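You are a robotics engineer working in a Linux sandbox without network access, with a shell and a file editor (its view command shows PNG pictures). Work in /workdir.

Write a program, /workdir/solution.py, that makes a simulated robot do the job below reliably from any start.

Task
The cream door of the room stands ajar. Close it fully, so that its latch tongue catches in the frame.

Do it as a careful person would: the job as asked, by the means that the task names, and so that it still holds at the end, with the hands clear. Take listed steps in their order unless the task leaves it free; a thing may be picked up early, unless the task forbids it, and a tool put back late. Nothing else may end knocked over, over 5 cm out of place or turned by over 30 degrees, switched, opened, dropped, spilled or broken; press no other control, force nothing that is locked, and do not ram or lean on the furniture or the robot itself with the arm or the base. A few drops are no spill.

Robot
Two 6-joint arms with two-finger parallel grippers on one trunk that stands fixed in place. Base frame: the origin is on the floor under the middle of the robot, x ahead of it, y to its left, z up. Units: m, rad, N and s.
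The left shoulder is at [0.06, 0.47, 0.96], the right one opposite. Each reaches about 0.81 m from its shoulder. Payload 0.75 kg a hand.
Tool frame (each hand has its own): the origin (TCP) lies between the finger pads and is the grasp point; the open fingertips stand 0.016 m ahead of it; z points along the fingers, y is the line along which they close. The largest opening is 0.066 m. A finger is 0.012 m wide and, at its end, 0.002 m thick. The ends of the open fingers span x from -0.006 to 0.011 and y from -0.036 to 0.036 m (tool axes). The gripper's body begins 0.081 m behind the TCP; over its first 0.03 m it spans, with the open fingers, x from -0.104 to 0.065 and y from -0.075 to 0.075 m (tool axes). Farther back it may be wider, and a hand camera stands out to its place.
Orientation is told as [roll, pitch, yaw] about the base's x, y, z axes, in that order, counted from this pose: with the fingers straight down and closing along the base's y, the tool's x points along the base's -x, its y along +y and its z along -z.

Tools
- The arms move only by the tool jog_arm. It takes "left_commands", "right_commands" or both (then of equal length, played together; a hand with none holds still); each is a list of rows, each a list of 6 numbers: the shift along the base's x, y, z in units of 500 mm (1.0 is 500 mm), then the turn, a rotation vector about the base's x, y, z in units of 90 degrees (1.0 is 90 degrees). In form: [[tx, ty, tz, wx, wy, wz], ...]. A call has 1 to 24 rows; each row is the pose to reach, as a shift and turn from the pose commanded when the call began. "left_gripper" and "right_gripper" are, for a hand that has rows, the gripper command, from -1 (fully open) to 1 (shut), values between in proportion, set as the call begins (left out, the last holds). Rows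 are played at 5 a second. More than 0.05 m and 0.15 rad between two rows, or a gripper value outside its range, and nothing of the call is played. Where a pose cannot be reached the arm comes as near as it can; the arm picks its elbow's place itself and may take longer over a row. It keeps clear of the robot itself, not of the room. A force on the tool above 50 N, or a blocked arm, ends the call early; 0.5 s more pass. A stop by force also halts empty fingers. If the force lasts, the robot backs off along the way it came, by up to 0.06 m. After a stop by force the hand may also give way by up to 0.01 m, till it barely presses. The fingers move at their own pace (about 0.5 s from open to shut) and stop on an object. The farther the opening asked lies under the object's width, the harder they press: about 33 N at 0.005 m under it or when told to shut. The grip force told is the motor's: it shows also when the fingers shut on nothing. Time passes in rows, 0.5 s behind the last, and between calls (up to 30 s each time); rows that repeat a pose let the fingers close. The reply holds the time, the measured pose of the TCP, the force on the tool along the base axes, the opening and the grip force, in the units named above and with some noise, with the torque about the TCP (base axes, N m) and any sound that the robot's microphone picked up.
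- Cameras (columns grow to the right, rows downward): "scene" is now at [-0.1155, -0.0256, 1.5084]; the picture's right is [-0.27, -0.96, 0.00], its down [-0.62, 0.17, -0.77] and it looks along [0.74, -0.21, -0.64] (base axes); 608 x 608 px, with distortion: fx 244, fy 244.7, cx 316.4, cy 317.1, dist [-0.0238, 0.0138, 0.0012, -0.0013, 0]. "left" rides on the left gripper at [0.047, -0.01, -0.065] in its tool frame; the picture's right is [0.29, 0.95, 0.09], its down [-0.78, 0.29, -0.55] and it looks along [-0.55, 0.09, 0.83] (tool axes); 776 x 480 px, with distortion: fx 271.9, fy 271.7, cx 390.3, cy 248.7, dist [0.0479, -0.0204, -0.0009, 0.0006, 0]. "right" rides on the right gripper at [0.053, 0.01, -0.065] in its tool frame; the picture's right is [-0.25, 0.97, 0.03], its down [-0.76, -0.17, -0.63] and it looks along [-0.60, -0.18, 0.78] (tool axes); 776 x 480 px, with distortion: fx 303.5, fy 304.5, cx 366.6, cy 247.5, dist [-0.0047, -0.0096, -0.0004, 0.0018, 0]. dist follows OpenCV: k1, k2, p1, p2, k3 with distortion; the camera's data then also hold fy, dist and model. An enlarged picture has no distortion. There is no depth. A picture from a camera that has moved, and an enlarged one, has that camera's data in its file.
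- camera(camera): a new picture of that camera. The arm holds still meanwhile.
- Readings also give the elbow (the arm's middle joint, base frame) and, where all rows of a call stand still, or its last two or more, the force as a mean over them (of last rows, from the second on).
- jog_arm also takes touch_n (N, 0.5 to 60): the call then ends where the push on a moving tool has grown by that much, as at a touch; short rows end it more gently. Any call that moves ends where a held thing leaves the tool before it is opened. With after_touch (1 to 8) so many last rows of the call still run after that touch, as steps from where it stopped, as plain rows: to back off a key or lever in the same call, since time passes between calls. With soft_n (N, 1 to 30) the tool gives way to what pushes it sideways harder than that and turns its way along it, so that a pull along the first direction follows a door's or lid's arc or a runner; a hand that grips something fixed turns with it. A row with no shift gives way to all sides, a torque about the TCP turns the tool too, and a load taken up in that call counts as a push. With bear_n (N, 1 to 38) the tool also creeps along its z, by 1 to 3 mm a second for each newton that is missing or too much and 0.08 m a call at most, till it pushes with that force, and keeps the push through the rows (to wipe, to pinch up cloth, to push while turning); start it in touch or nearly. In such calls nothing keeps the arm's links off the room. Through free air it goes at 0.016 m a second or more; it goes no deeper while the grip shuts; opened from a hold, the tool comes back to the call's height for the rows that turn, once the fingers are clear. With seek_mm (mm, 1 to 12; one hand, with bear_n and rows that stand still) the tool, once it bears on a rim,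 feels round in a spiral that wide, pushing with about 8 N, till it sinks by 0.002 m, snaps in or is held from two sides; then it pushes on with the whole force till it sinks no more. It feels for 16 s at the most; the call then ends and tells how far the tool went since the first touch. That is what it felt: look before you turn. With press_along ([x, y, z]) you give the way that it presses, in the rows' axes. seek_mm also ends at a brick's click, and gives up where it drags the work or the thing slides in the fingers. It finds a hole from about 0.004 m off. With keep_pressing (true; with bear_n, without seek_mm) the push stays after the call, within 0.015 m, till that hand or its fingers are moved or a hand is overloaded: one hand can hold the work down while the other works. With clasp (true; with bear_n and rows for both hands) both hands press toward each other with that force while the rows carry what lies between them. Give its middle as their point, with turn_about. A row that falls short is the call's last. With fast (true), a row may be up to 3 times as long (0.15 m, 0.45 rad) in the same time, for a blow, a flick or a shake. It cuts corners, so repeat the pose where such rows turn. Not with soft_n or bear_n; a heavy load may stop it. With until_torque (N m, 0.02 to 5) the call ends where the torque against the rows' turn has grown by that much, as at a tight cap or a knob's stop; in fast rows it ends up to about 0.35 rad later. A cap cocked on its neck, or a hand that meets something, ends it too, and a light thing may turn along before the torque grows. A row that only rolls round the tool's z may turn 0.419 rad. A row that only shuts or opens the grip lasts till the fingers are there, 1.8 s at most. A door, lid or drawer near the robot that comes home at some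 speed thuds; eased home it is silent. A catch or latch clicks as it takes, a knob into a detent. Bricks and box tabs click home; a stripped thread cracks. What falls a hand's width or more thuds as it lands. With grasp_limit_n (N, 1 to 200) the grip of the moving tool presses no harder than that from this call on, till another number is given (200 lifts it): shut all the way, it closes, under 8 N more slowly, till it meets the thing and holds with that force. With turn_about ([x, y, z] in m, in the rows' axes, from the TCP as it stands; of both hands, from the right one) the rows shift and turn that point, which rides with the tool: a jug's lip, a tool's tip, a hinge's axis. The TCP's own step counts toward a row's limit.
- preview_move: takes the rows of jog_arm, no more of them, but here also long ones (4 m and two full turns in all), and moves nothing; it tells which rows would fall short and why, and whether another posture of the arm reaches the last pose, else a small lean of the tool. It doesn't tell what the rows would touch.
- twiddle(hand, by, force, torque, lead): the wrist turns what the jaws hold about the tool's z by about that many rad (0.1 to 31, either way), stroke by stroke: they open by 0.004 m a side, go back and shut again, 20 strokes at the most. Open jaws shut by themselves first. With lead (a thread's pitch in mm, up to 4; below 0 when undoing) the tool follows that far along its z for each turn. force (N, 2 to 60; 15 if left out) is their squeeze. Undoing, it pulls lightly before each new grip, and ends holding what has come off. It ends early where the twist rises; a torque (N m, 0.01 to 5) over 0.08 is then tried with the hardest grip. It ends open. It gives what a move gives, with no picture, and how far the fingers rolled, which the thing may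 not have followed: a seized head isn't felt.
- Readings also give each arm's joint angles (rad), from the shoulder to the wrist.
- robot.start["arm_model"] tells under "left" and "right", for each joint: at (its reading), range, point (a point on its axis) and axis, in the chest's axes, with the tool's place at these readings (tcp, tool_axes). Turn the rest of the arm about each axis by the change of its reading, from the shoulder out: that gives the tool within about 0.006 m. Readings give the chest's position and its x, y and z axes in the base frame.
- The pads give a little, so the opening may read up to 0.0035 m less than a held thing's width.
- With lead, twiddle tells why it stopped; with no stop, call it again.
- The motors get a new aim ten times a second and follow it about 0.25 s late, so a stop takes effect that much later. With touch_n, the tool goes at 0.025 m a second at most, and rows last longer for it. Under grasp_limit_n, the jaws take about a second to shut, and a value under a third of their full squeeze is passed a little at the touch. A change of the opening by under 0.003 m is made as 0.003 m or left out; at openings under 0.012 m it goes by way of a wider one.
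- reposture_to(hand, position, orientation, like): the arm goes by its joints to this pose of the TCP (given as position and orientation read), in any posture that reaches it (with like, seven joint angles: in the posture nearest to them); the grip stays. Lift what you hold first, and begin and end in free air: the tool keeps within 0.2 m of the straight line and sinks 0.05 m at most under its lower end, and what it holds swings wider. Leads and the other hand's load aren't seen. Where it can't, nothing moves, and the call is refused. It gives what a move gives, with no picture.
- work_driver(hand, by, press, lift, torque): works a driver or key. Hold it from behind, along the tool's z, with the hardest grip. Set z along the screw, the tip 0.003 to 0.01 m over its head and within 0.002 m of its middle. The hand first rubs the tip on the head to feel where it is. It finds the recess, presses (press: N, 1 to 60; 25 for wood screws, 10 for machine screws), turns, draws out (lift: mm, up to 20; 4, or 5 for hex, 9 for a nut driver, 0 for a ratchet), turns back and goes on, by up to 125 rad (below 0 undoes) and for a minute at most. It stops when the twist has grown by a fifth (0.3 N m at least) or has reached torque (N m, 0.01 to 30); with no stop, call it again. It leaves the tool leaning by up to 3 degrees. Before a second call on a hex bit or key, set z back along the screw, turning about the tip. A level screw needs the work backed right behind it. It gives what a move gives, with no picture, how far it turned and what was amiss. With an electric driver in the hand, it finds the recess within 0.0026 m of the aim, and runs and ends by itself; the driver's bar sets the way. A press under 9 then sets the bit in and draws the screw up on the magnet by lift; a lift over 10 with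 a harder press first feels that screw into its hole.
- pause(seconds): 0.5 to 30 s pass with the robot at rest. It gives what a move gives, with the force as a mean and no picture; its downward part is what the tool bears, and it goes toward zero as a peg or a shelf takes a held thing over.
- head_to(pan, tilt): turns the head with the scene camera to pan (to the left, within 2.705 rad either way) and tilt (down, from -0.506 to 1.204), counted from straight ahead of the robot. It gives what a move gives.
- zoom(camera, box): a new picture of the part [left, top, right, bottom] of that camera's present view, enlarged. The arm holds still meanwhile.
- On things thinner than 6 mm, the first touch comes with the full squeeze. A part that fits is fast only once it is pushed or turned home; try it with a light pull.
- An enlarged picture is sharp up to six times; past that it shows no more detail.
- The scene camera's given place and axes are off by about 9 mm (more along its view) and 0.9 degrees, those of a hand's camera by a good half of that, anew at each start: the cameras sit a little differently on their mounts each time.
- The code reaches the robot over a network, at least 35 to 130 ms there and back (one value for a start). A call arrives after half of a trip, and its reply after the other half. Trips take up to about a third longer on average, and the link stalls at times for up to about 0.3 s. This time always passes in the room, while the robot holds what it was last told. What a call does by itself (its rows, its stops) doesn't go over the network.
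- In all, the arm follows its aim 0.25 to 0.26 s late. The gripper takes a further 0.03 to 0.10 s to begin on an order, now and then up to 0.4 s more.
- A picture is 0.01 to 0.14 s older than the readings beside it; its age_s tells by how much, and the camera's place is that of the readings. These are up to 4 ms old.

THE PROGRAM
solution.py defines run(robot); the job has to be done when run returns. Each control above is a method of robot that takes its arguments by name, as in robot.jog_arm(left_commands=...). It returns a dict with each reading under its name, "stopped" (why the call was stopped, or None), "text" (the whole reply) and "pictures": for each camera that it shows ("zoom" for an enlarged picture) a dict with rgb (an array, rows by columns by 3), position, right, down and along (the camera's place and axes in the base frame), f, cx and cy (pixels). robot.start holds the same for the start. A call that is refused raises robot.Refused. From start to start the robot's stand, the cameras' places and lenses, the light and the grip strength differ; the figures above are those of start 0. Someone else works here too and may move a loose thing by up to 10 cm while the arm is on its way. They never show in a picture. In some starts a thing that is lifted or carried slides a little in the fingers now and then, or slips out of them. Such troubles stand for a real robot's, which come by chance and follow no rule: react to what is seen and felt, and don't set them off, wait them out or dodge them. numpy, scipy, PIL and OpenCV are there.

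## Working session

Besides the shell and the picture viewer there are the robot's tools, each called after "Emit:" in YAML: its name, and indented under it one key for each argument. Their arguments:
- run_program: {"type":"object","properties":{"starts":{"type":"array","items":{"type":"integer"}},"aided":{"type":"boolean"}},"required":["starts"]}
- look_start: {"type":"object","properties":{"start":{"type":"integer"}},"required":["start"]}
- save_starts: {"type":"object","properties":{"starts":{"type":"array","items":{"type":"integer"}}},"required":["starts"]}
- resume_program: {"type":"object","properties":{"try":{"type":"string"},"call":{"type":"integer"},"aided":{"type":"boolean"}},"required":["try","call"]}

Start 0 reads:
t: 0.0
left_position: [0.285, 0.0584, 1.0834]
left_orientation: [0.012, 0.005, 0.0]
left_contact_force: [0.4, -1.6, 0.5]
left_ft_torque: [0.06, 0.06, 0.04]
left_grip_width: 0.0659
left_finger_force: 0.1
left_joint angles: [1.072, 0.44, 0.0, 0.871, 0.0, 1.845, 1.07]
left_elbow: [0.1469, 0.3113, 1.2061]
right_position: [0.3013, -0.1863, 1.0843]
right_orientation: [-0.009, 0.009, 0.001]
right_contact_force: [-0.8, -0.3, 0.4]
right_ft_torque: [-0.03, -0.02, 0.03]
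right_grip_width: 0.0659
right_finger_force: 0.0
right_joint angles: [0.866, 0.056, 0.0, 1.421, 0.0, 1.677, 0.862]
right_elbow: [0.11, -0.4121, 1.2559]
chest position: [-0.0001, 0.0001, 0.96]
chest axes: [[1.0, 0.0, 0.0], [0.0, 1.0, 0.0], [0.0, 0.0, 1.0]]
head pan, tilt: [-0.272, 0.695]
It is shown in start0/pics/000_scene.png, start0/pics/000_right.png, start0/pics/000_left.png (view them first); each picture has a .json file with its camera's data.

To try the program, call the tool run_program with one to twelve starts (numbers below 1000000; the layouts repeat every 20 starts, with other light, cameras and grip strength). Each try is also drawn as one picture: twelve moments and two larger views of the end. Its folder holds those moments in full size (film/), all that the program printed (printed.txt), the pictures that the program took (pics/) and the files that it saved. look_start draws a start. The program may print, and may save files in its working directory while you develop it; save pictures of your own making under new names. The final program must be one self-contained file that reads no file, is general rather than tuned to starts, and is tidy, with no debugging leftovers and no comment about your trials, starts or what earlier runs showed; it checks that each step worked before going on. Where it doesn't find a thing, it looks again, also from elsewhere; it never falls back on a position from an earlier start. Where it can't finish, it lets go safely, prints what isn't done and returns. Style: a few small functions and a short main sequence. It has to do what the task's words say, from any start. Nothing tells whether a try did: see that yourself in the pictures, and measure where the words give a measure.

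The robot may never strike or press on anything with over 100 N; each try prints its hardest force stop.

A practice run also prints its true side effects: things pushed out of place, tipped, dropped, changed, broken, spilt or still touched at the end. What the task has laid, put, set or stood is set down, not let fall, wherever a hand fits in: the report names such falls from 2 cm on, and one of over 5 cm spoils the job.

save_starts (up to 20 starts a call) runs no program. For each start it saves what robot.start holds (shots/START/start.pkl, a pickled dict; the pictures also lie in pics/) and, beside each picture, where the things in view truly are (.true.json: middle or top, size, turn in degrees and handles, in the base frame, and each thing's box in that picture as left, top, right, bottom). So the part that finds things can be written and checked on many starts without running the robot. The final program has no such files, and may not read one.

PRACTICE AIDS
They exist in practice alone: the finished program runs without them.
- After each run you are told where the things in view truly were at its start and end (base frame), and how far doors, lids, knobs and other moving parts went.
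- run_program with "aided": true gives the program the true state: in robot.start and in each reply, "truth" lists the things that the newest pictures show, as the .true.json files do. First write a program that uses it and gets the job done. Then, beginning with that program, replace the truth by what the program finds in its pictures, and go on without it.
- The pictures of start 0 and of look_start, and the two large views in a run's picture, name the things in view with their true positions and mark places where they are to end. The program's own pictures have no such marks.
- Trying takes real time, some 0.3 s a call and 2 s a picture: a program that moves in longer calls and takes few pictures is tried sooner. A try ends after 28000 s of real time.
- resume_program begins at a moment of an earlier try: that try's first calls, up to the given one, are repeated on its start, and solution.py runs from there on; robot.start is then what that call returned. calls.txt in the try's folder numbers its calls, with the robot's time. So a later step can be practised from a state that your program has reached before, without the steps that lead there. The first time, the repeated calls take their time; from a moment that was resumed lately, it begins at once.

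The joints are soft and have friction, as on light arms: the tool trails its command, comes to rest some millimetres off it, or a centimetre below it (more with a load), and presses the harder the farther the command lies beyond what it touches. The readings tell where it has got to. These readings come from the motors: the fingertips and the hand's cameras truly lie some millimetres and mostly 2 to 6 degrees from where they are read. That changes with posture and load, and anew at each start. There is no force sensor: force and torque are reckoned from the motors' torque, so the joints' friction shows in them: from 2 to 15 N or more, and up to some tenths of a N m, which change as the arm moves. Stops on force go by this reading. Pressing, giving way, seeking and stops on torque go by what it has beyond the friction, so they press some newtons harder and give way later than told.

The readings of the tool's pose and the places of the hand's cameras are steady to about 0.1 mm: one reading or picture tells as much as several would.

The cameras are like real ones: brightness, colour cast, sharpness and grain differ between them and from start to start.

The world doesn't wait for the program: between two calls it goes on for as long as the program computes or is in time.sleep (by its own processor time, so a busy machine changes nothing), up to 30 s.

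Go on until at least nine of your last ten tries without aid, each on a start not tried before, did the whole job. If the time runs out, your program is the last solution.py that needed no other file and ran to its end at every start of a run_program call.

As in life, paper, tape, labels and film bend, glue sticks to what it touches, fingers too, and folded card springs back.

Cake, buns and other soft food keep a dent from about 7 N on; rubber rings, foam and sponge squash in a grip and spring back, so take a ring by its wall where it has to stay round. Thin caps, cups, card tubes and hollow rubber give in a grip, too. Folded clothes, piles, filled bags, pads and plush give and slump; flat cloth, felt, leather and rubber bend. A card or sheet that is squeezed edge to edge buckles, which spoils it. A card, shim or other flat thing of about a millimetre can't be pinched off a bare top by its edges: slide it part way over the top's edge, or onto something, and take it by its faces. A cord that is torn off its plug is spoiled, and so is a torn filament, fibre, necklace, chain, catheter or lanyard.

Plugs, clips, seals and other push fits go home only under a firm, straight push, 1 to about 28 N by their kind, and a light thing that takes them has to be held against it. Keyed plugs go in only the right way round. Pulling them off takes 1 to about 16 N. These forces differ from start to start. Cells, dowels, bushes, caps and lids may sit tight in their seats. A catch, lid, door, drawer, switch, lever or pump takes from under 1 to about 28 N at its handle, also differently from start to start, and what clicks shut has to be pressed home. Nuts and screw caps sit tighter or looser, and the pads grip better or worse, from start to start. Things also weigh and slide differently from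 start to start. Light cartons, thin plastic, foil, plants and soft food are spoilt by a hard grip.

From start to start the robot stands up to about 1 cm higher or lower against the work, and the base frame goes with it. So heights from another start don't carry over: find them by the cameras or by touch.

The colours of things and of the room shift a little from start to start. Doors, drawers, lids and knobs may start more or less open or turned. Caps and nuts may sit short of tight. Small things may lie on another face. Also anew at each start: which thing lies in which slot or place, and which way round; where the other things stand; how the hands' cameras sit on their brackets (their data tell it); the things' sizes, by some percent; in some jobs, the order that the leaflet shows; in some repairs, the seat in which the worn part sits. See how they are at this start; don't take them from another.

```bash
cd /workdir; ls -laR . | head -50; cat start0/pics/*.json
```

```text
.:
total 16
drwxr-xr-x  4 agent agent 4096 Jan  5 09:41 .
drwxr-xr-x 22 root  root  4096 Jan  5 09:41 ..
drwxr-xr-x  2 agent agent 4096 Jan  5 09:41 pics
drwxr-xr-x  3 agent agent 4096 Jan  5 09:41 start0

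./pics:
total 8
drwxr-xr-x 2 agent agent 4096 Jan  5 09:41 .
drwxr-xr-x 4 agent agent 4096 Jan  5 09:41 ..

./start0:
total 12
drwxr-xr-x 3 agent agent 4096 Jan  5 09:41 .
drwxr-xr-x 4 agent agent 4096 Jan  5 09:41 ..
drwxr-xr-x 2 agent agent 4096 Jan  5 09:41 pics

./start0/pics:
total 1388
drwxr-xr-x 2 agent agent   4096 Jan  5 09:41 .
drwxr-xr-x 3 agent agent   4096 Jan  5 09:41 ..
-rw-r--r-- 1 agent agent    277 Jan  1  1970 000_left.json
-rw-r--r-- 1 agent agent 503639 Jan  1  1970 000_left.png
-rw-r--r-- 1 agent agent    281 Jan  1  1970 000_right.json
-rw-r--r-- 1 agent agent 380922 Jan  1  1970 000_right.png
-rw-r--r-- 1 agent agent    280 Jan  1  1970 000_scene.json
-rw-r--r-- 1 agent agent 512769 Jan  1  1970 000_scene.png
{"position": [0.2376, 0.0469, 1.1485], "right": [-0.2917, 0.9538, -0.0724], "down": [0.7861, 0.2822, 0.5498], "along": [0.5449, 0.1035, -0.8322], "f": 271.9, "cx": 390.3, "cy": 248.7, "fy": 271.7, "dist": [0.0479, -0.0204, -0.0009, 0.0006, 0], "model": "radial", "age_s": 0.04}{"position": [0.2471, -0.1754, 1.1486], "right": [0.2441, 0.9687, -0.0449], "down": [0.7631, -0.1633, 0.6252], "along": [0.5984, -0.1869, -0.7791], "f": 303.5, "cx": 366.6, "cy": 247.5, "fy": 304.5, "dist": [-0.0047, -0.0096, -0.0004, 0.0018, 0], "model": "radial", "age_s": 0.024}{"position": [-0.1155, -0.0256, 1.5084], "right": [-0.2689, -0.9632, 0.0], "down": [-0.6166, 0.1722, -0.7682], "along": [0.7399, -0.2066, -0.6402], "f": 244.0, "cx": 316.4, "cy": 317.1, "fy": 244.7, "dist": [-0.0238, 0.0138, 0.0012, -0.0013, 0], "model": "radial", "age_s": 0.037}
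```

View /workdir/start0/pics/000_scene.png

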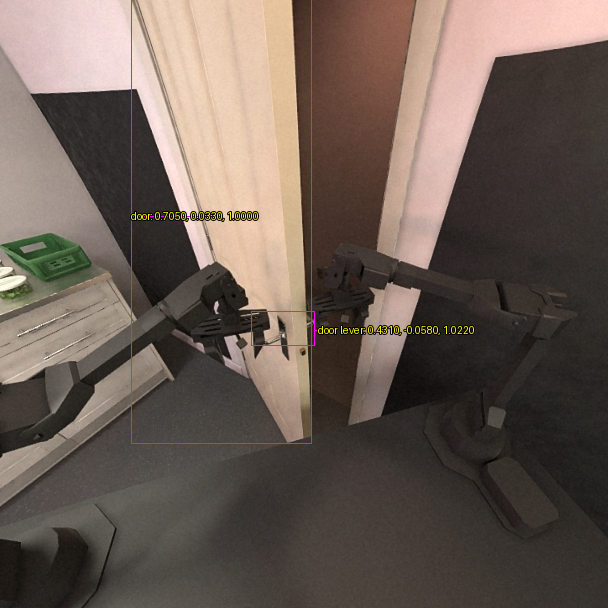

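View /workdir/start0/pics/000_right.png

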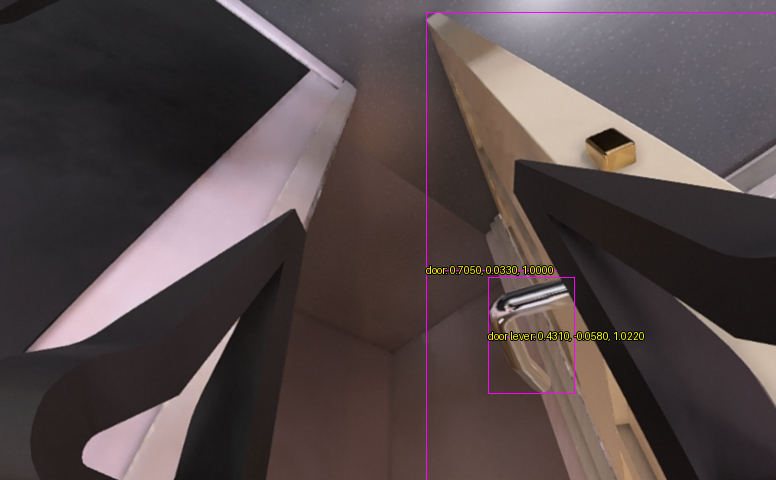

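View /workdir/start0/pics/000_left.png

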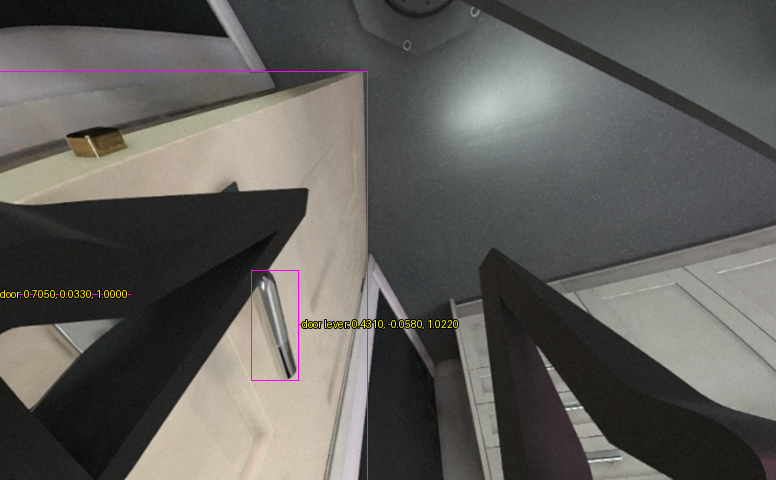

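Emit:
save_starts:
  starts: [0,1,2,3,4,5,6,7,8,9,10,11,12,13,14,15,16,17,18,19]

```text
shots/0: start.pkl, pics/000_scene.true.json, pics/000_right.true.json, pics/000_left.true.json
shots/1: start.pkl, pics/000_scene.true.json, pics/000_right.true.json, pics/000_left.true.json
shots/2: start.pkl, pics/000_scene.true.json, pics/000_right.true.json, pics/000_left.true.json
shots/3: start.pkl, pics/000_scene.true.json, pics/000_right.true.json, pics/000_left.true.json
shots/4: start.pkl, pics/000_scene.true.json, pics/000_right.true.json, pics/000_left.true.json
shots/5: start.pkl, pics/000_scene.true.json, pics/000_right.true.json, pics/000_left.true.json
shots/6: start.pkl, pics/000_scene.true.json, pics/000_right.true.json, pics/000_left.true.json
shots/7: start.pkl, pics/000_scene.true.json, pics/000_right.true.json, pics/000_left.true.json
shots/8: start.pkl, pics/000_scene.true.json, pics/000_right.true.json, pics/000_left.true.json
shots/9: start.pkl, pics/000_scene.true.json, pics/000_right.true.json, pics/000_left.true.json
shots/10: start.pkl, pics/000_scene.true.json, pics/000_right.true.json, pics/000_left.true.json
shots/11: start.pkl, pics/000_scene.true.json, pics/000_right.true.json, pics/000_left.true.json
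shots/12: start.pkl, pics/000_scene.true.json, pics/000_right.true.json, pics/000_left.true.json
shots/13: start.pkl, pics/000_scene.true.json, pics/000_right.true.json, pics/000_left.true.json
shots/14: start.pkl, pics/000_scene.true.json, pics/000_right.true.json, pics/000_left.true.json
shots/15: start.pkl, pics/000_scene.true.json, pics/000_right.true.json, pics/000_left.true.json
shots/16: start.pkl, pics/000_scene.true.json, pics/000_right.true.json, pics/000_left.true.json
shots/17: start.pkl, pics/000_scene.true.json, pics/000_right.true.json, pics/000_left.true.json
shots/18: start.pkl, pics/000_scene.true.json, pics/000_right.true.json, pics/000_left.true.json
shots/19: start.pkl, pics/000_scene.true.json, pics/000_right.true.json, pics/000_left.true.json
```

```bash
cd /workdir; ls shots/0 shots/0/pics; cat shots/0/pics/*.true.json; python3 -c "
import pickle
d=pickle.load(open('shots/0/start.pkl','rb'))
for k,v in d.items():
    if k=='pictures':
        for c,p in v.items(): print(c,{a:(b if a!='rgb' else b.shape) for a,b in p.items()})
    else: print(repr(k),v)
"; nproc; python3 -c "import cv2,scipy,numpy;print(cv2.__version__,scipy.__version__,numpy.__version__)"; pip list 2>/dev/null
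```

```text
shots/0:
pics
start.pkl

shots/0/pics:
000_left.json
000_left.png
000_left.true.json
000_right.json
000_right.png
000_right.true.json
000_scene.json
000_scene.png
000_scene.true.json
{"time_s": 0.0, "things": [{"name": "door", "centre": [0.705, 0.033, 1.0], "handles": [[0.422, 0.023, 0.979]], "moves": "turns", "axis": [0.0, 0.0, -1.0], "pivot": [1.07, 0.18, 1.001], "now": 25.0, "shut_open": [0.0, 100.0], "box": [-24, 71, 367, 521]}, {"name": "door lever", "centre": [0.431, -0.058, 1.022], "handles": [[0.436, 0.026, 1.023]], "moves": "turns", "axis": [-0.32, 0.95, 0.0], "pivot": [0.388, -0.052, 1.021], "now": -0.0, "shut_open": [0.0, 40.0], "box": [251, 270, 298, 380]}]}{"time_s": 0.0, "things": [{"name": "door", "centre": [0.705, 0.033, 1.0], "handles": [[0.422, 0.023, 0.979]], "moves": "turns", "axis": [0.0, 0.0, -1.0], "pivot": [1.07, 0.18, 1.001], "now": 25.0, "shut_open": [0.0, 100.0], "box": [426, 12, 785, 527]}, {"name": "door lever", "centre": [0.431, -0.058, 1.022], "handles": [[0.436, 0.026, 1.023]], "moves": "turns", "axis": [-0.32, 0.95, 0.0], "pivot": [0.388, -0.052, 1.021], "now": -0.0, "shut_open": [0.0, 40.0], "box": [488, 277, 574, 393]}]}{"time_s": 0.0, "things": [{"name": "door", "centre": [0.705, 0.033, 1.0], "handles": [[0.422, 0.023, 0.979]], "moves": "turns", "axis": [0.0, 0.0, -1.0], "pivot": [1.07, 0.18, 1.001], "now": 25.0, "shut_open": [0.0, 100.0], "box": [131, -8, 311, 443]}, {"name": "door lever", "centre": [0.431, -0.058, 1.022], "handles": [[0.436, 0.026, 1.023]], "moves": "turns", "axis": [-0.32, 0.95, 0.0], "pivot": [0.388, -0.052, 1.021], "now": -0.0, "shut_open": [0.0, 40.0], "box": [251, 311, 314, 345]}]}'stopped' None
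'text' t: 0.0
left_position: [0.285, 0.0584, 1.0834]
left_orientation: [0.012, 0.005, 0.0]
left_contact_force: [0.4, -1.6, 0.5]
left_ft_torque: [0.06, 0.06, 0.04]
left_grip_width: 0.0659
left_finger_force: 0.1
left_joint angles: [1.072, 0.44, 0.0, 0.871, 0.0, 1.845, 1.07]
left_elbow: [0.1469, 0.3113, 1.2061]
right_position: [0.3013, -0.1863, 1.0843]
right_orientation: [-0.009, 0.009, 0.001]
right_contact_force: [-0.8, -0.3, 0.4]
right_ft_torque: [-0.03, -0.02, 0.03]
right_grip_width: 0.0659
right_finger_force: 0.0
right_joint angles: [0.866, 0.056, 0.0, 1.421, 0.0, 1.677, 0.862]
right_elbow: [0.11, -0.4121, 1.2559]
chest position: [-0.0001, 0.0001, 0.96]
chest axes: [[1.0, 0.0, 0.0], [0.0, 1.0, 0.0], [0.0, 0.0, 1.0]]
head pan, tilt: [-0.272, 0.695]
't' 0.0
'left_position' [0.285, 0.0584, 1.0834]
'left_orientation' [0.012, 0.005, 0.0]
'left_contact_force' [0.4, -1.6, 0.5]
'left_ft_torque' [0.06, 0.06, 0.04]
'left_grip_width' 0.0659
'left_finger_force' 0.1
'left_joint angles' [1.072, 0.44, 0.0, 0.871, 0.0, 1.845, 1.07]
'left_elbow' [0.1469, 0.3113, 1.2061]
'right_position' [0.3013, -0.1863, 1.0843]
'right_orientation' [-0.009, 0.009, 0.001]
'right_contact_force' [-0.8, -0.3, 0.4]
'right_ft_torque' [-0.03, -0.02, 0.03]
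'right_grip_width' 0.0659
'right_finger_force' 0.0
'right_joint angles' [0.866, 0.056, 0.0, 1.421, 0.0, 1.677, 0.862]
'right_elbow' [0.11, -0.4121, 1.2559]
'chest position' [-0.0001, 0.0001, 0.96]
'chest axes' [[1.0, 0.0, 0.0], [0.0, 1.0, 0.0], [0.0, 0.0, 1.0]]
'head pan, tilt' [-0.272, 0.695]
scene {'position': array([-0.1155, -0.0256,  1.5084]), 'right': array([-0.2689, -0.9632,  0.    ]), 'down': array([-0.6166,  0.1722, -0.7682]), 'along': array([ 0.7399, -0.2066, -0.6402]), 'f': 244.0, 'cx': 316.4, 'cy': 317.1, 'fy': 244.7, 'dist': array([-0.0238,  0.0138,  0.0012, -0.0013,  0.    ]), 'model': 'radial', 'age_s': 0.037, 'rgb': (608, 608, 3)}
right {'position': array([ 0.2471, -0.1754,  1.1486]), 'right': array([ 0.2441,  0.9687, -0.0449]), 'down': array([ 0.7631, -0.1633,  0.6252]), 'along': array([ 0.5984, -0.1869, -0.7791]), 'f': 303.5, 'cx': 366.6, 'cy': 247.5, 'fy': 304.5, 'dist': array([-0.0047, -0.0096, -0.0004,  0.0018,  0.    ]), 'model': 'radial', 'age_s': 0.024, 'rgb': (480, 776, 3)}
left {'position': array([0.2376, 0.0469, 1.1485]), 'right': array([-0.2917,  0.9538, -0.0724]), 'down': array([0.7861, 0.2822, 0.5498]), 'along': array([ 0.5449,  0.1035, -0.8322]), 'f': 271.9, 'cx': 390.3, 'cy': 248.7, 'fy': 271.7, 'dist': array([ 0.0479, -0.0204, -0.0009,  0.0006,  0.    ]), 'model': 'radial', 'age_s': 0.04, 'rgb': (480, 776, 3)}
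'arm_model' {'left': {'at': [1.07111, 0.44017, 0.0, 0.87057, -0.00035, 1.84411, 1.07006], 'range': [[-3.05433, 3.05433], [-1.81514, 1.22173], [0.0, 0.0], [0.03491, 3.10669], [-3.05433, 3.05433], [-1.8326, 2.19911], [-3.05433, 3.05433]], 'point': [[0.06, 0.47, -0.0481], [0.06, 0.47, 0.0], [0.06, 0.47, 0.0], [0.1471, 0.3105, 0.246], [0.2397, 0.1409, 0.2974], [0.286, 0.056, 0.3231], [0.2853, 0.0573, 0.2184]], 'axis': [[0.0, 0.0, -1.0], [0.8777, 0.4792, 0.0], [0.0, 0.0, 0.0], [0.8777, 0.4792, 0.0], [-0.4631, 0.8482, -0.257], [0.8777, 0.4792, 0.0004], [0.0061, -0.012, 0.9999]], 'slides': [False, False, False, False, False, False, False], 'tcp': [0.2848, 0.0584, 0.1234], 'tool_axes': [[-1.0, 0.0001, 0.0053], [0.0002, 0.9999, 0.012], [-0.0053, 0.012, -0.9999]]}, 'right': {'at': [0.86551, 0.05637, 0.0, 1.42122, 0.00087, 1.67709, 0.86289], 'range': [[-3.05433, 3.05433], [-1.81514, 1.22173], [0.0, 0.0], [0.03491, 3.10669], [-3.05433, 3.05433], [-1.8326, 2.19911], [-3.05433, 3.05433]], 'point': [[0.06, -0.47, -0.048], [0.06, -0.47, 0.0], [0.06, -0.47, 0.0], [0.1095, -0.4118, 0.2962], [0.2386, -0.2602, 0.3148], [0.3031, -0.1844, 0.3241], [0.3022, -0.1854, 0.2193]], 'axis': [[0.0, 0.0, 1.0], [-0.7615, 0.6482, 0.0], [0.0, 0.0, 0.0], [-0.7615, 0.6482, 0.0], [0.6454, 0.7582, 0.093], [-0.7615, 0.6482, 0.0008], [-0.0092, -0.0095, -0.9999]], 'slides': [False, False, False, False, False, False, False], 'tcp': [0.3014, -0.1863, 0.1243], 'tool_axes': [[-1.0, -0.0018, 0.0084], [-0.0019, 1.0, -0.0095], [-0.0084, -0.0095, -0.9999]]}}
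2
4.12.0 1.16.1 2.3.5
```

```bash
cd /workdir; mkdir -p my; python3 -c "
import pickle,numpy as np,cv2,json
ims=[]
for s in range(20):
    d=pickle.load(open(f'shots/{s}/start.pkl','rb'))
    im=d['pictures']['scene']['rgb'][:,:,::-1].copy()
    im=cv2.resize(im,(608,608))
    cv2.putText(im,str(s),(10,590),0,1,(0,255,0),2)
    ims.append(im)
    print(s,d['left_position'],d['right_position'],d['head pan, tilt'],d['pictures']['scene']['rgb'].shape,d['pictures']['scene']['f'])
    t=json.load(open(f'shots/{s}/pics/000_scene.true.json'))
    print('   ',t)
for k in range(4):
    g=ims[k*6:k*6+6]
    while len(g)<6: g.append(np.zeros_like(ims[0]))
    cv2.imwrite(f'my/m{k}.png',np.vstack([np.hstack(g[:3]),np.hstack(g[3:])]))
"
```

```text
0 [0.285, 0.0584, 1.0834] [0.3013, -0.1863, 1.0843] [-0.272, 0.695] (608, 608, 3) 244.0
    {'time_s': 0.0, 'things': [{'name': 'door', 'centre': [0.705, 0.033, 1.0], 'handles': [[0.422, 0.023, 0.979]], 'moves': 'turns', 'axis': [0.0, 0.0, -1.0], 'pivot': [1.07, 0.18, 1.001], 'now': 25.0, 'shut_open': [0.0, 100.0], 'box': [131, -8, 311, 443]}, {'name': 'door lever', 'centre': [0.431, -0.058, 1.022], 'handles': [[0.436, 0.026, 1.023]], 'moves': 'turns', 'axis': [-0.32, 0.95, 0.0], 'pivot': [0.388, -0.052, 1.021], 'now': -0.0, 'shut_open': [0.0, 40.0], 'box': [251, 311, 314, 345]}]}
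1 [0.3958, 0.471, 1.0851] [0.3369, -0.2485, 1.0876] [-0.033, 0.846] (608, 608, 3) 306.3
    {'time_s': 0.0, 'things': [{'name': 'door', 'centre': [0.693, 0.0, 1.004], 'handles': [[0.41, -0.003, 0.982]], 'moves': 'turns', 'axis': [0.0, 0.0, -1.0], 'pivot': [1.062, 0.136, 1.004], 'now': 25.0, 'shut_open': [0.0, 100.0], 'box': [248, -58, 444, 393]}, {'name': 'door lever', 'centre': [0.417, -0.084, 1.025], 'handles': [[0.424, 0.0, 1.027]], 'moves': 'turns', 'axis': [-0.29, 0.96, 0.0], 'pivot': [0.374, -0.076, 1.024], 'now': -0.0, 'shut_open': [0.0, 40.0], 'box': [302, 241, 385, 278]}]}
2 [0.3959, 0.4704, 1.0843] [0.3039, -0.288, 1.0903] [0.058, 0.649] (608, 608, 3) 239.5
    {'time_s': 0.0, 'things': [{'name': 'door', 'centre': [0.656, 0.012, 1.006], 'handles': [[0.373, 0.002, 0.985]], 'moves': 'turns', 'axis': [0.0, 0.0, -1.0], 'pivot': [1.021, 0.159, 1.007], 'now': 25.0, 'shut_open': [0.0, 100.0], 'box': [280, -15, 472, 450]}, {'name': 'door lever', 'centre': [0.383, -0.079, 1.027], 'handles': [[0.387, 0.005, 1.029]], 'moves': 'turns', 'axis': [-0.32, 0.95, 0.0], 'pivot': [0.339, -0.072, 1.027], 'now': -0.0, 'shut_open': [0.0, 40.0], 'box': [316, 324, 385, 357]}]}
3 [0.2725, 0.1012, 1.0873] [0.3499, -0.2294, 1.0874] [0.056, 0.592] (608, 608, 3) 312.3
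    {'time_s': 0.0, 'things': [{'name': 'door', 'centre': [0.756, 0.119, 1.004], 'handles': [[0.475, 0.085, 0.983]], 'moves': 'turns', 'axis': [0.0, 0.0, -1.0], 'pivot': [1.107, 0.296, 1.005], 'now': 25.0, 'shut_open': [0.0, 100.0], 'box': [223, -13, 381, 509]}, {'name': 'door lever', 'centre': [0.491, 0.005, 1.025], 'handles': [[0.488, 0.089, 1.027]], 'moves': 'turns', 'axis': [-0.4, 0.92, 0.0], 'pivot': [0.447, 0.008, 1.025], 'now': -0.0, 'shut_open': [0.0, 40.0], 'box': [273, 319, 349, 350]}]}
4 [0.3966, 0.4707, 1.1312] [0.322, -0.2677, 1.1332] [-0.326, 0.89] (608, 608, 3) 323.4
    {'time_s': 0.0, 'things': [{'name': 'door', 'centre': [0.687, -0.011, 1.005], 'handles': [[0.403, -0.009, 0.984]], 'moves': 'turns', 'axis': [0.0, 0.0, -1.0], 'pivot': [1.056, 0.122, 1.006], 'now': 25.0, 'shut_open': [0.0, 100.0], 'box': [103, -11, 300, 398]}, {'name': 'door lever', 'centre': [0.409, -0.091, 1.027], 'handles': [[0.417, -0.007, 1.028]], 'moves': 'turns', 'axis': [-0.28, 0.96, 0.0], 'pivot': [0.366, -0.083, 1.026], 'now': -0.0, 'shut_open': [0.0, 40.0], 'box': [214, 238, 303, 283]}]}
5 [0.277, 0.0873, 1.077] [0.2619, -0.1254, 1.0773] [0.042, 0.641] (608, 608, 3) 265.2
    {'time_s': 0.0, 'things': [{'name': 'door', 'centre': [0.707, 0.111, 0.994], 'handles': [[0.425, 0.083, 0.973]], 'moves': 'turns', 'axis': [0.0, 0.0, -1.0], 'pivot': [1.06, 0.282, 0.995], 'now': 25.0, 'shut_open': [0.0, 100.0], 'box': [223, -14, 375, 468]}, {'name': 'door lever', 'centre': [0.439, 0.002, 1.015], 'handles': [[0.438, 0.086, 1.017]], 'moves': 'turns', 'axis': [-0.38, 0.93, 0.0], 'pivot': [0.395, 0.006, 1.015], 'now': -0.0, 'shut_open': [0.0, 40.0], 'box': [282, 323, 344, 354]}]}
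6 [0.2785, 0.0809, 1.0828] [0.2614, -0.1266, 1.0845] [0.054, 0.496] (608, 608, 3) 260.6
    {'time_s': 0.0, 'things': [{'name': 'door', 'centre': [0.706, 0.107, 1.0], 'handles': [[0.423, 0.079, 0.979]], 'moves': 'turns', 'axis': [0.0, 0.0, -1.0], 'pivot': [1.06, 0.277, 1.001], 'now': 25.0, 'shut_open': [0.0, 100.0], 'box': [235, -10, 372, 530]}, {'name': 'door lever', 'centre': [0.438, -0.002, 1.022], 'handles': [[0.437, 0.082, 1.023]], 'moves': 'turns', 'axis': [-0.38, 0.93, 0.0], 'pivot': [0.394, 0.002, 1.021], 'now': -0.0, 'shut_open': [0.0, 40.0], 'box': [285, 368, 347, 400]}]}
7 [0.2795, 0.0806, 1.1197] [0.2685, -0.1097, 1.0883] [-0.15, 0.878] (608, 608, 3) 274.5
    {'time_s': 0.0, 'things': [{'name': 'door', 'centre': [0.716, 0.137, 1.005], 'handles': [[0.434, 0.101, 0.984]], 'moves': 'turns', 'axis': [0.0, 0.0, -1.0], 'pivot': [1.065, 0.317, 1.006], 'now': 25.0, 'shut_open': [0.0, 100.0], 'box': [115, -17, 290, 373]}, {'name': 'door lever', 'centre': [0.451, 0.021, 1.026], 'handles': [[0.448, 0.105, 1.028]], 'moves': 'turns', 'axis': [-0.4, 0.91, 0.0], 'pivot': [0.407, 0.023, 1.026], 'now': -0.0, 'shut_open': [0.0, 40.0], 'box': [220, 225, 284, 264]}]}
8 [0.2815, 0.0717, 1.0892] [0.2986, -0.1912, 1.0898] [-0.215, 0.677] (608, 608, 3) 277.8
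    {'time_s': 0.0, 'things': [{'name': 'door', 'centre': [0.701, 0.112, 1.006], 'handles': [[0.42, 0.074, 0.985]], 'moves': 'turns', 'axis': [0.0, 0.0, -1.0], 'pivot': [1.049, 0.295, 1.007], 'now': 25.0, 'shut_open': [0.0, 100.0], 'box': [89, -38, 299, 456]}, {'name': 'door lever', 'centre': [0.438, -0.006, 1.028], 'handles': [[0.434, 0.078, 1.029]], 'moves': 'turns', 'axis': [-0.41, 0.91, 0.0], 'pivot': [0.394, -0.004, 1.027], 'now': -0.0, 'shut_open': [0.0, 40.0], 'box': [229, 304, 298, 344]}]}
9 [0.3959, 0.4708, 1.0857] [0.3345, -0.2514, 1.0887] [-0.267, 0.791] (608, 608, 3) 283.3
    {'time_s': 0.0, 'things': [{'name': 'door', 'centre': [0.713, -0.036, 1.005], 'handles': [[0.43, -0.022, 0.984]], 'moves': 'turns', 'axis': [0.0, 0.0, -1.0], 'pivot': [1.089, 0.079, 1.006], 'now': 25.0, 'shut_open': [0.0, 100.0], 'box': [144, -47, 307, 404]}, {'name': 'door lever', 'centre': [0.433, -0.104, 1.027], 'handles': [[0.444, -0.021, 1.028]], 'moves': 'turns', 'axis': [-0.23, 0.97, 0.0], 'pivot': [0.39, -0.094, 1.026], 'now': -0.0, 'shut_open': [0.0, 40.0], 'box': [240, 258, 314, 293]}]}
10 [0.2644, 0.12, 1.0869] [0.2684, -0.1097, 1.087] [-0.187, 0.672] (608, 608, 3) 238.1
    {'time_s': 0.0, 'things': [{'name': 'door', 'centre': [0.782, 0.118, 1.003], 'handles': [[0.499, 0.098, 0.982]], 'moves': 'turns', 'axis': [0.0, 0.0, -1.0], 'pivot': [1.141, 0.279, 1.004], 'now': 25.0, 'shut_open': [0.0, 100.0], 'box': [125, -4, 288, 448]}, {'name': 'door lever', 'centre': [0.512, 0.017, 1.025], 'handles': [[0.513, 0.101, 1.026]], 'moves': 'turns', 'axis': [-0.35, 0.94, 0.0], 'pivot': [0.468, 0.022, 1.024], 'now': -0.0, 'shut_open': [0.0, 40.0], 'box': [225, 296, 286, 328]}]}
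11 [0.3001, 0.4705, 1.1384] [0.312, -0.2784, 1.1432] [-0.133, 0.518] (608, 608, 3) 241.7
    {'time_s': 0.0, 'things': [{'name': 'door', 'centre': [0.686, -0.016, 1.002], 'handles': [[0.403, -0.027, 0.981]], 'moves': 'turns', 'axis': [0.0, 0.0, -1.0], 'pivot': [1.05, 0.131, 1.003], 'now': 25.0, 'shut_open': [0.0, 100.0], 'box': [203, -12, 377, 493]}, {'name': 'door lever', 'centre': [0.412, -0.108, 1.024], 'handles': [[0.417, -0.025, 1.025]], 'moves': 'turns', 'axis': [-0.32, 0.95, 0.0], 'pivot': [0.369, -0.102, 1.023], 'now': -0.0, 'shut_open': [0.0, 40.0], 'box': [273, 353, 339, 383]}]}
12 [0.2994, 0.4706, 1.1579] [0.295, -0.3818, 1.1695] [-0.63, 0.803] (608, 608, 3) 266.4
    {'time_s': 0.0, 'things': [{'name': 'door', 'centre': [0.59, -0.152, 0.996], 'handles': [[0.307, -0.14, 0.975]], 'moves': 'turns', 'axis': [0.0, 0.0, -1.0], 'pivot': [0.965, -0.034, 0.997], 'now': 25.0, 'shut_open': [0.0, 100.0], 'box': [-12, -23, 285, 402]}, {'name': 'door lever', 'centre': [0.31, -0.222, 1.018], 'handles': [[0.321, -0.139, 1.019]], 'moves': 'turns', 'axis': [-0.24, 0.97, 0.0], 'pivot': [0.267, -0.212, 1.017], 'now': -0.0, 'shut_open': [0.0, 40.0], 'box': [202, 301, 254, 329]}]}
13 [0.2823, 0.0674, 1.0895] [0.3082, -0.1752, 1.0899] [-0.276, 0.702] (608, 608, 3) 308.0
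    {'time_s': 0.0, 'things': [{'name': 'door', 'centre': [0.668, 0.085, 1.006], 'handles': [[0.386, 0.051, 0.985]], 'moves': 'turns', 'axis': [0.0, 0.0, -1.0], 'pivot': [1.018, 0.262, 1.007], 'now': 25.0, 'shut_open': [0.0, 100.0], 'box': [53, -24, 288, 463]}, {'name': 'door lever', 'centre': [0.403, -0.029, 1.028], 'handles': [[0.4, 0.054, 1.029]], 'moves': 'turns', 'axis': [-0.4, 0.92, 0.0], 'pivot': [0.359, -0.027, 1.027], 'now': -0.0, 'shut_open': [0.0, 40.0], 'box': [197, 299, 284, 348]}]}
14 [0.2856, 0.0523, 1.0766] [0.2947, -0.197, 1.1146] [-0.058, 0.705] (608, 608, 3) 311.3
    {'time_s': 0.0, 'things': [{'name': 'door', 'centre': [0.711, 0.066, 0.994], 'handles': [[0.428, 0.043, 0.973]], 'moves': 'turns', 'axis': [0.0, 0.0, -1.0], 'pivot': [1.068, 0.23, 0.995], 'now': 25.0, 'shut_open': [0.0, 100.0], 'box': [186, -7, 354, 468]}, {'name': 'door lever', 'centre': [0.442, -0.038, 1.016], 'handles': [[0.442, 0.046, 1.017]], 'moves': 'turns', 'axis': [-0.36, 0.93, 0.0], 'pivot': [0.398, -0.033, 1.015], 'now': -0.0, 'shut_open': [0.0, 40.0], 'box': [257, 302, 338, 336]}]}
15 [0.2831, 0.064, 1.0874] [0.2841, -0.2117, 1.1251] [-0.213, 0.553] (608, 608, 3) 271.1
    {'time_s': 0.0, 'things': [{'name': 'door', 'centre': [0.748, 0.035, 1.005], 'handles': [[0.464, 0.03, 0.984]], 'moves': 'turns', 'axis': [0.0, 0.0, -1.0], 'pivot': [1.114, 0.175, 1.006], 'now': 25.0, 'shut_open': [0.0, 100.0], 'box': [147, -3, 295, 508]}, {'name': 'door lever', 'centre': [0.472, -0.052, 1.026], 'handles': [[0.478, 0.032, 1.028]], 'moves': 'turns', 'axis': [-0.3, 0.95, 0.0], 'pivot': [0.429, -0.044, 1.026], 'now': -0.0, 'shut_open': [0.0, 40.0], 'box': [230, 340, 300, 377]}]}
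16 [0.2784, 0.082, 1.0738] [0.2929, -0.2, 1.1314] [0.194, 0.541] (608, 608, 3) 265.4
    {'time_s': 0.0, 'things': [{'name': 'door', 'centre': [0.702, 0.111, 0.991], 'handles': [[0.422, 0.066, 0.97]], 'moves': 'turns', 'axis': [0.0, 0.0, -1.0], 'pivot': [1.046, 0.302, 0.992], 'now': 25.0, 'shut_open': [0.0, 100.0], 'box': [285, -29, 473, 535]}, {'name': 'door lever', 'centre': [0.442, -0.013, 1.012], 'handles': [[0.436, 0.07, 1.014]], 'moves': 'turns', 'axis': [-0.43, 0.9, 0.0], 'pivot': [0.398, -0.012, 1.012], 'now': -0.0, 'shut_open': [0.0, 40.0], 'box': [325, 373, 395, 404]}]}
17 [0.2998, 0.47, 1.1519] [0.3264, -0.3059, 1.1555] [-0.161, 0.559] (608, 608, 3) 339.8
    {'time_s': 0.0, 'things': [{'name': 'door', 'centre': [0.686, -0.047, 0.998], 'handles': [[0.403, -0.034, 0.977]], 'moves': 'turns', 'axis': [0.0, 0.0, -1.0], 'pivot': [1.062, 0.068, 0.999], 'now': 25.0, 'shut_open': [0.0, 100.0], 'box': [183, -26, 372, 528]}, {'name': 'door lever', 'centre': [0.406, -0.116, 1.019], 'handles': [[0.417, -0.032, 1.021]], 'moves': 'turns', 'axis': [-0.24, 0.97, 0.0], 'pivot': [0.363, -0.105, 1.019], 'now': -0.0, 'shut_open': [0.0, 40.0], 'box': [256, 347, 347, 389]}]}
18 [0.2756, 0.0921, 1.0821] [0.3386, -0.2452, 1.0826] [-0.204, 0.829] (608, 608, 3) 259.2
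    {'time_s': 0.0, 'things': [{'name': 'door', 'centre': [0.725, 0.103, 0.998], 'handles': [[0.445, 0.056, 0.977]], 'moves': 'turns', 'axis': [0.0, 0.0, -1.0], 'pivot': [1.067, 0.295, 0.999], 'now': 25.0, 'shut_open': [0.0, 100.0], 'box': [104, -7, 306, 404]}, {'name': 'door lever', 'centre': [0.465, -0.024, 1.02], 'handles': [[0.459, 0.06, 1.021]], 'moves': 'turns', 'axis': [-0.44, 0.9, 0.0], 'pivot': [0.421, -0.023, 1.019], 'now': -0.0, 'shut_open': [0.0, 40.0], 'box': [236, 269, 303, 302]}]}
19 [0.3001, 0.4703, 1.1581] [0.2913, -0.3009, 1.1728] [-0.045, 0.616] (608, 608, 3) 240.6
    {'time_s': 0.0, 'things': [{'name': 'door', 'centre': [0.693, -0.043, 0.999], 'handles': [[0.41, -0.027, 0.978]], 'moves': 'turns', 'axis': [0.0, 0.0, -1.0], 'pivot': [1.069, 0.07, 1.0], 'now': 25.0, 'shut_open': [0.0, 100.0], 'box': [254, -17, 406, 451]}, {'name': 'door lever', 'centre': [0.412, -0.109, 1.021], 'handles': [[0.424, -0.026, 1.022]], 'moves': 'turns', 'axis': [-0.23, 0.97, 0.0], 'pivot': [0.369, -0.098, 1.02], 'now': -0.0, 'shut_open': [0.0, 40.0], 'box': [291, 325, 354, 354]}]}
```

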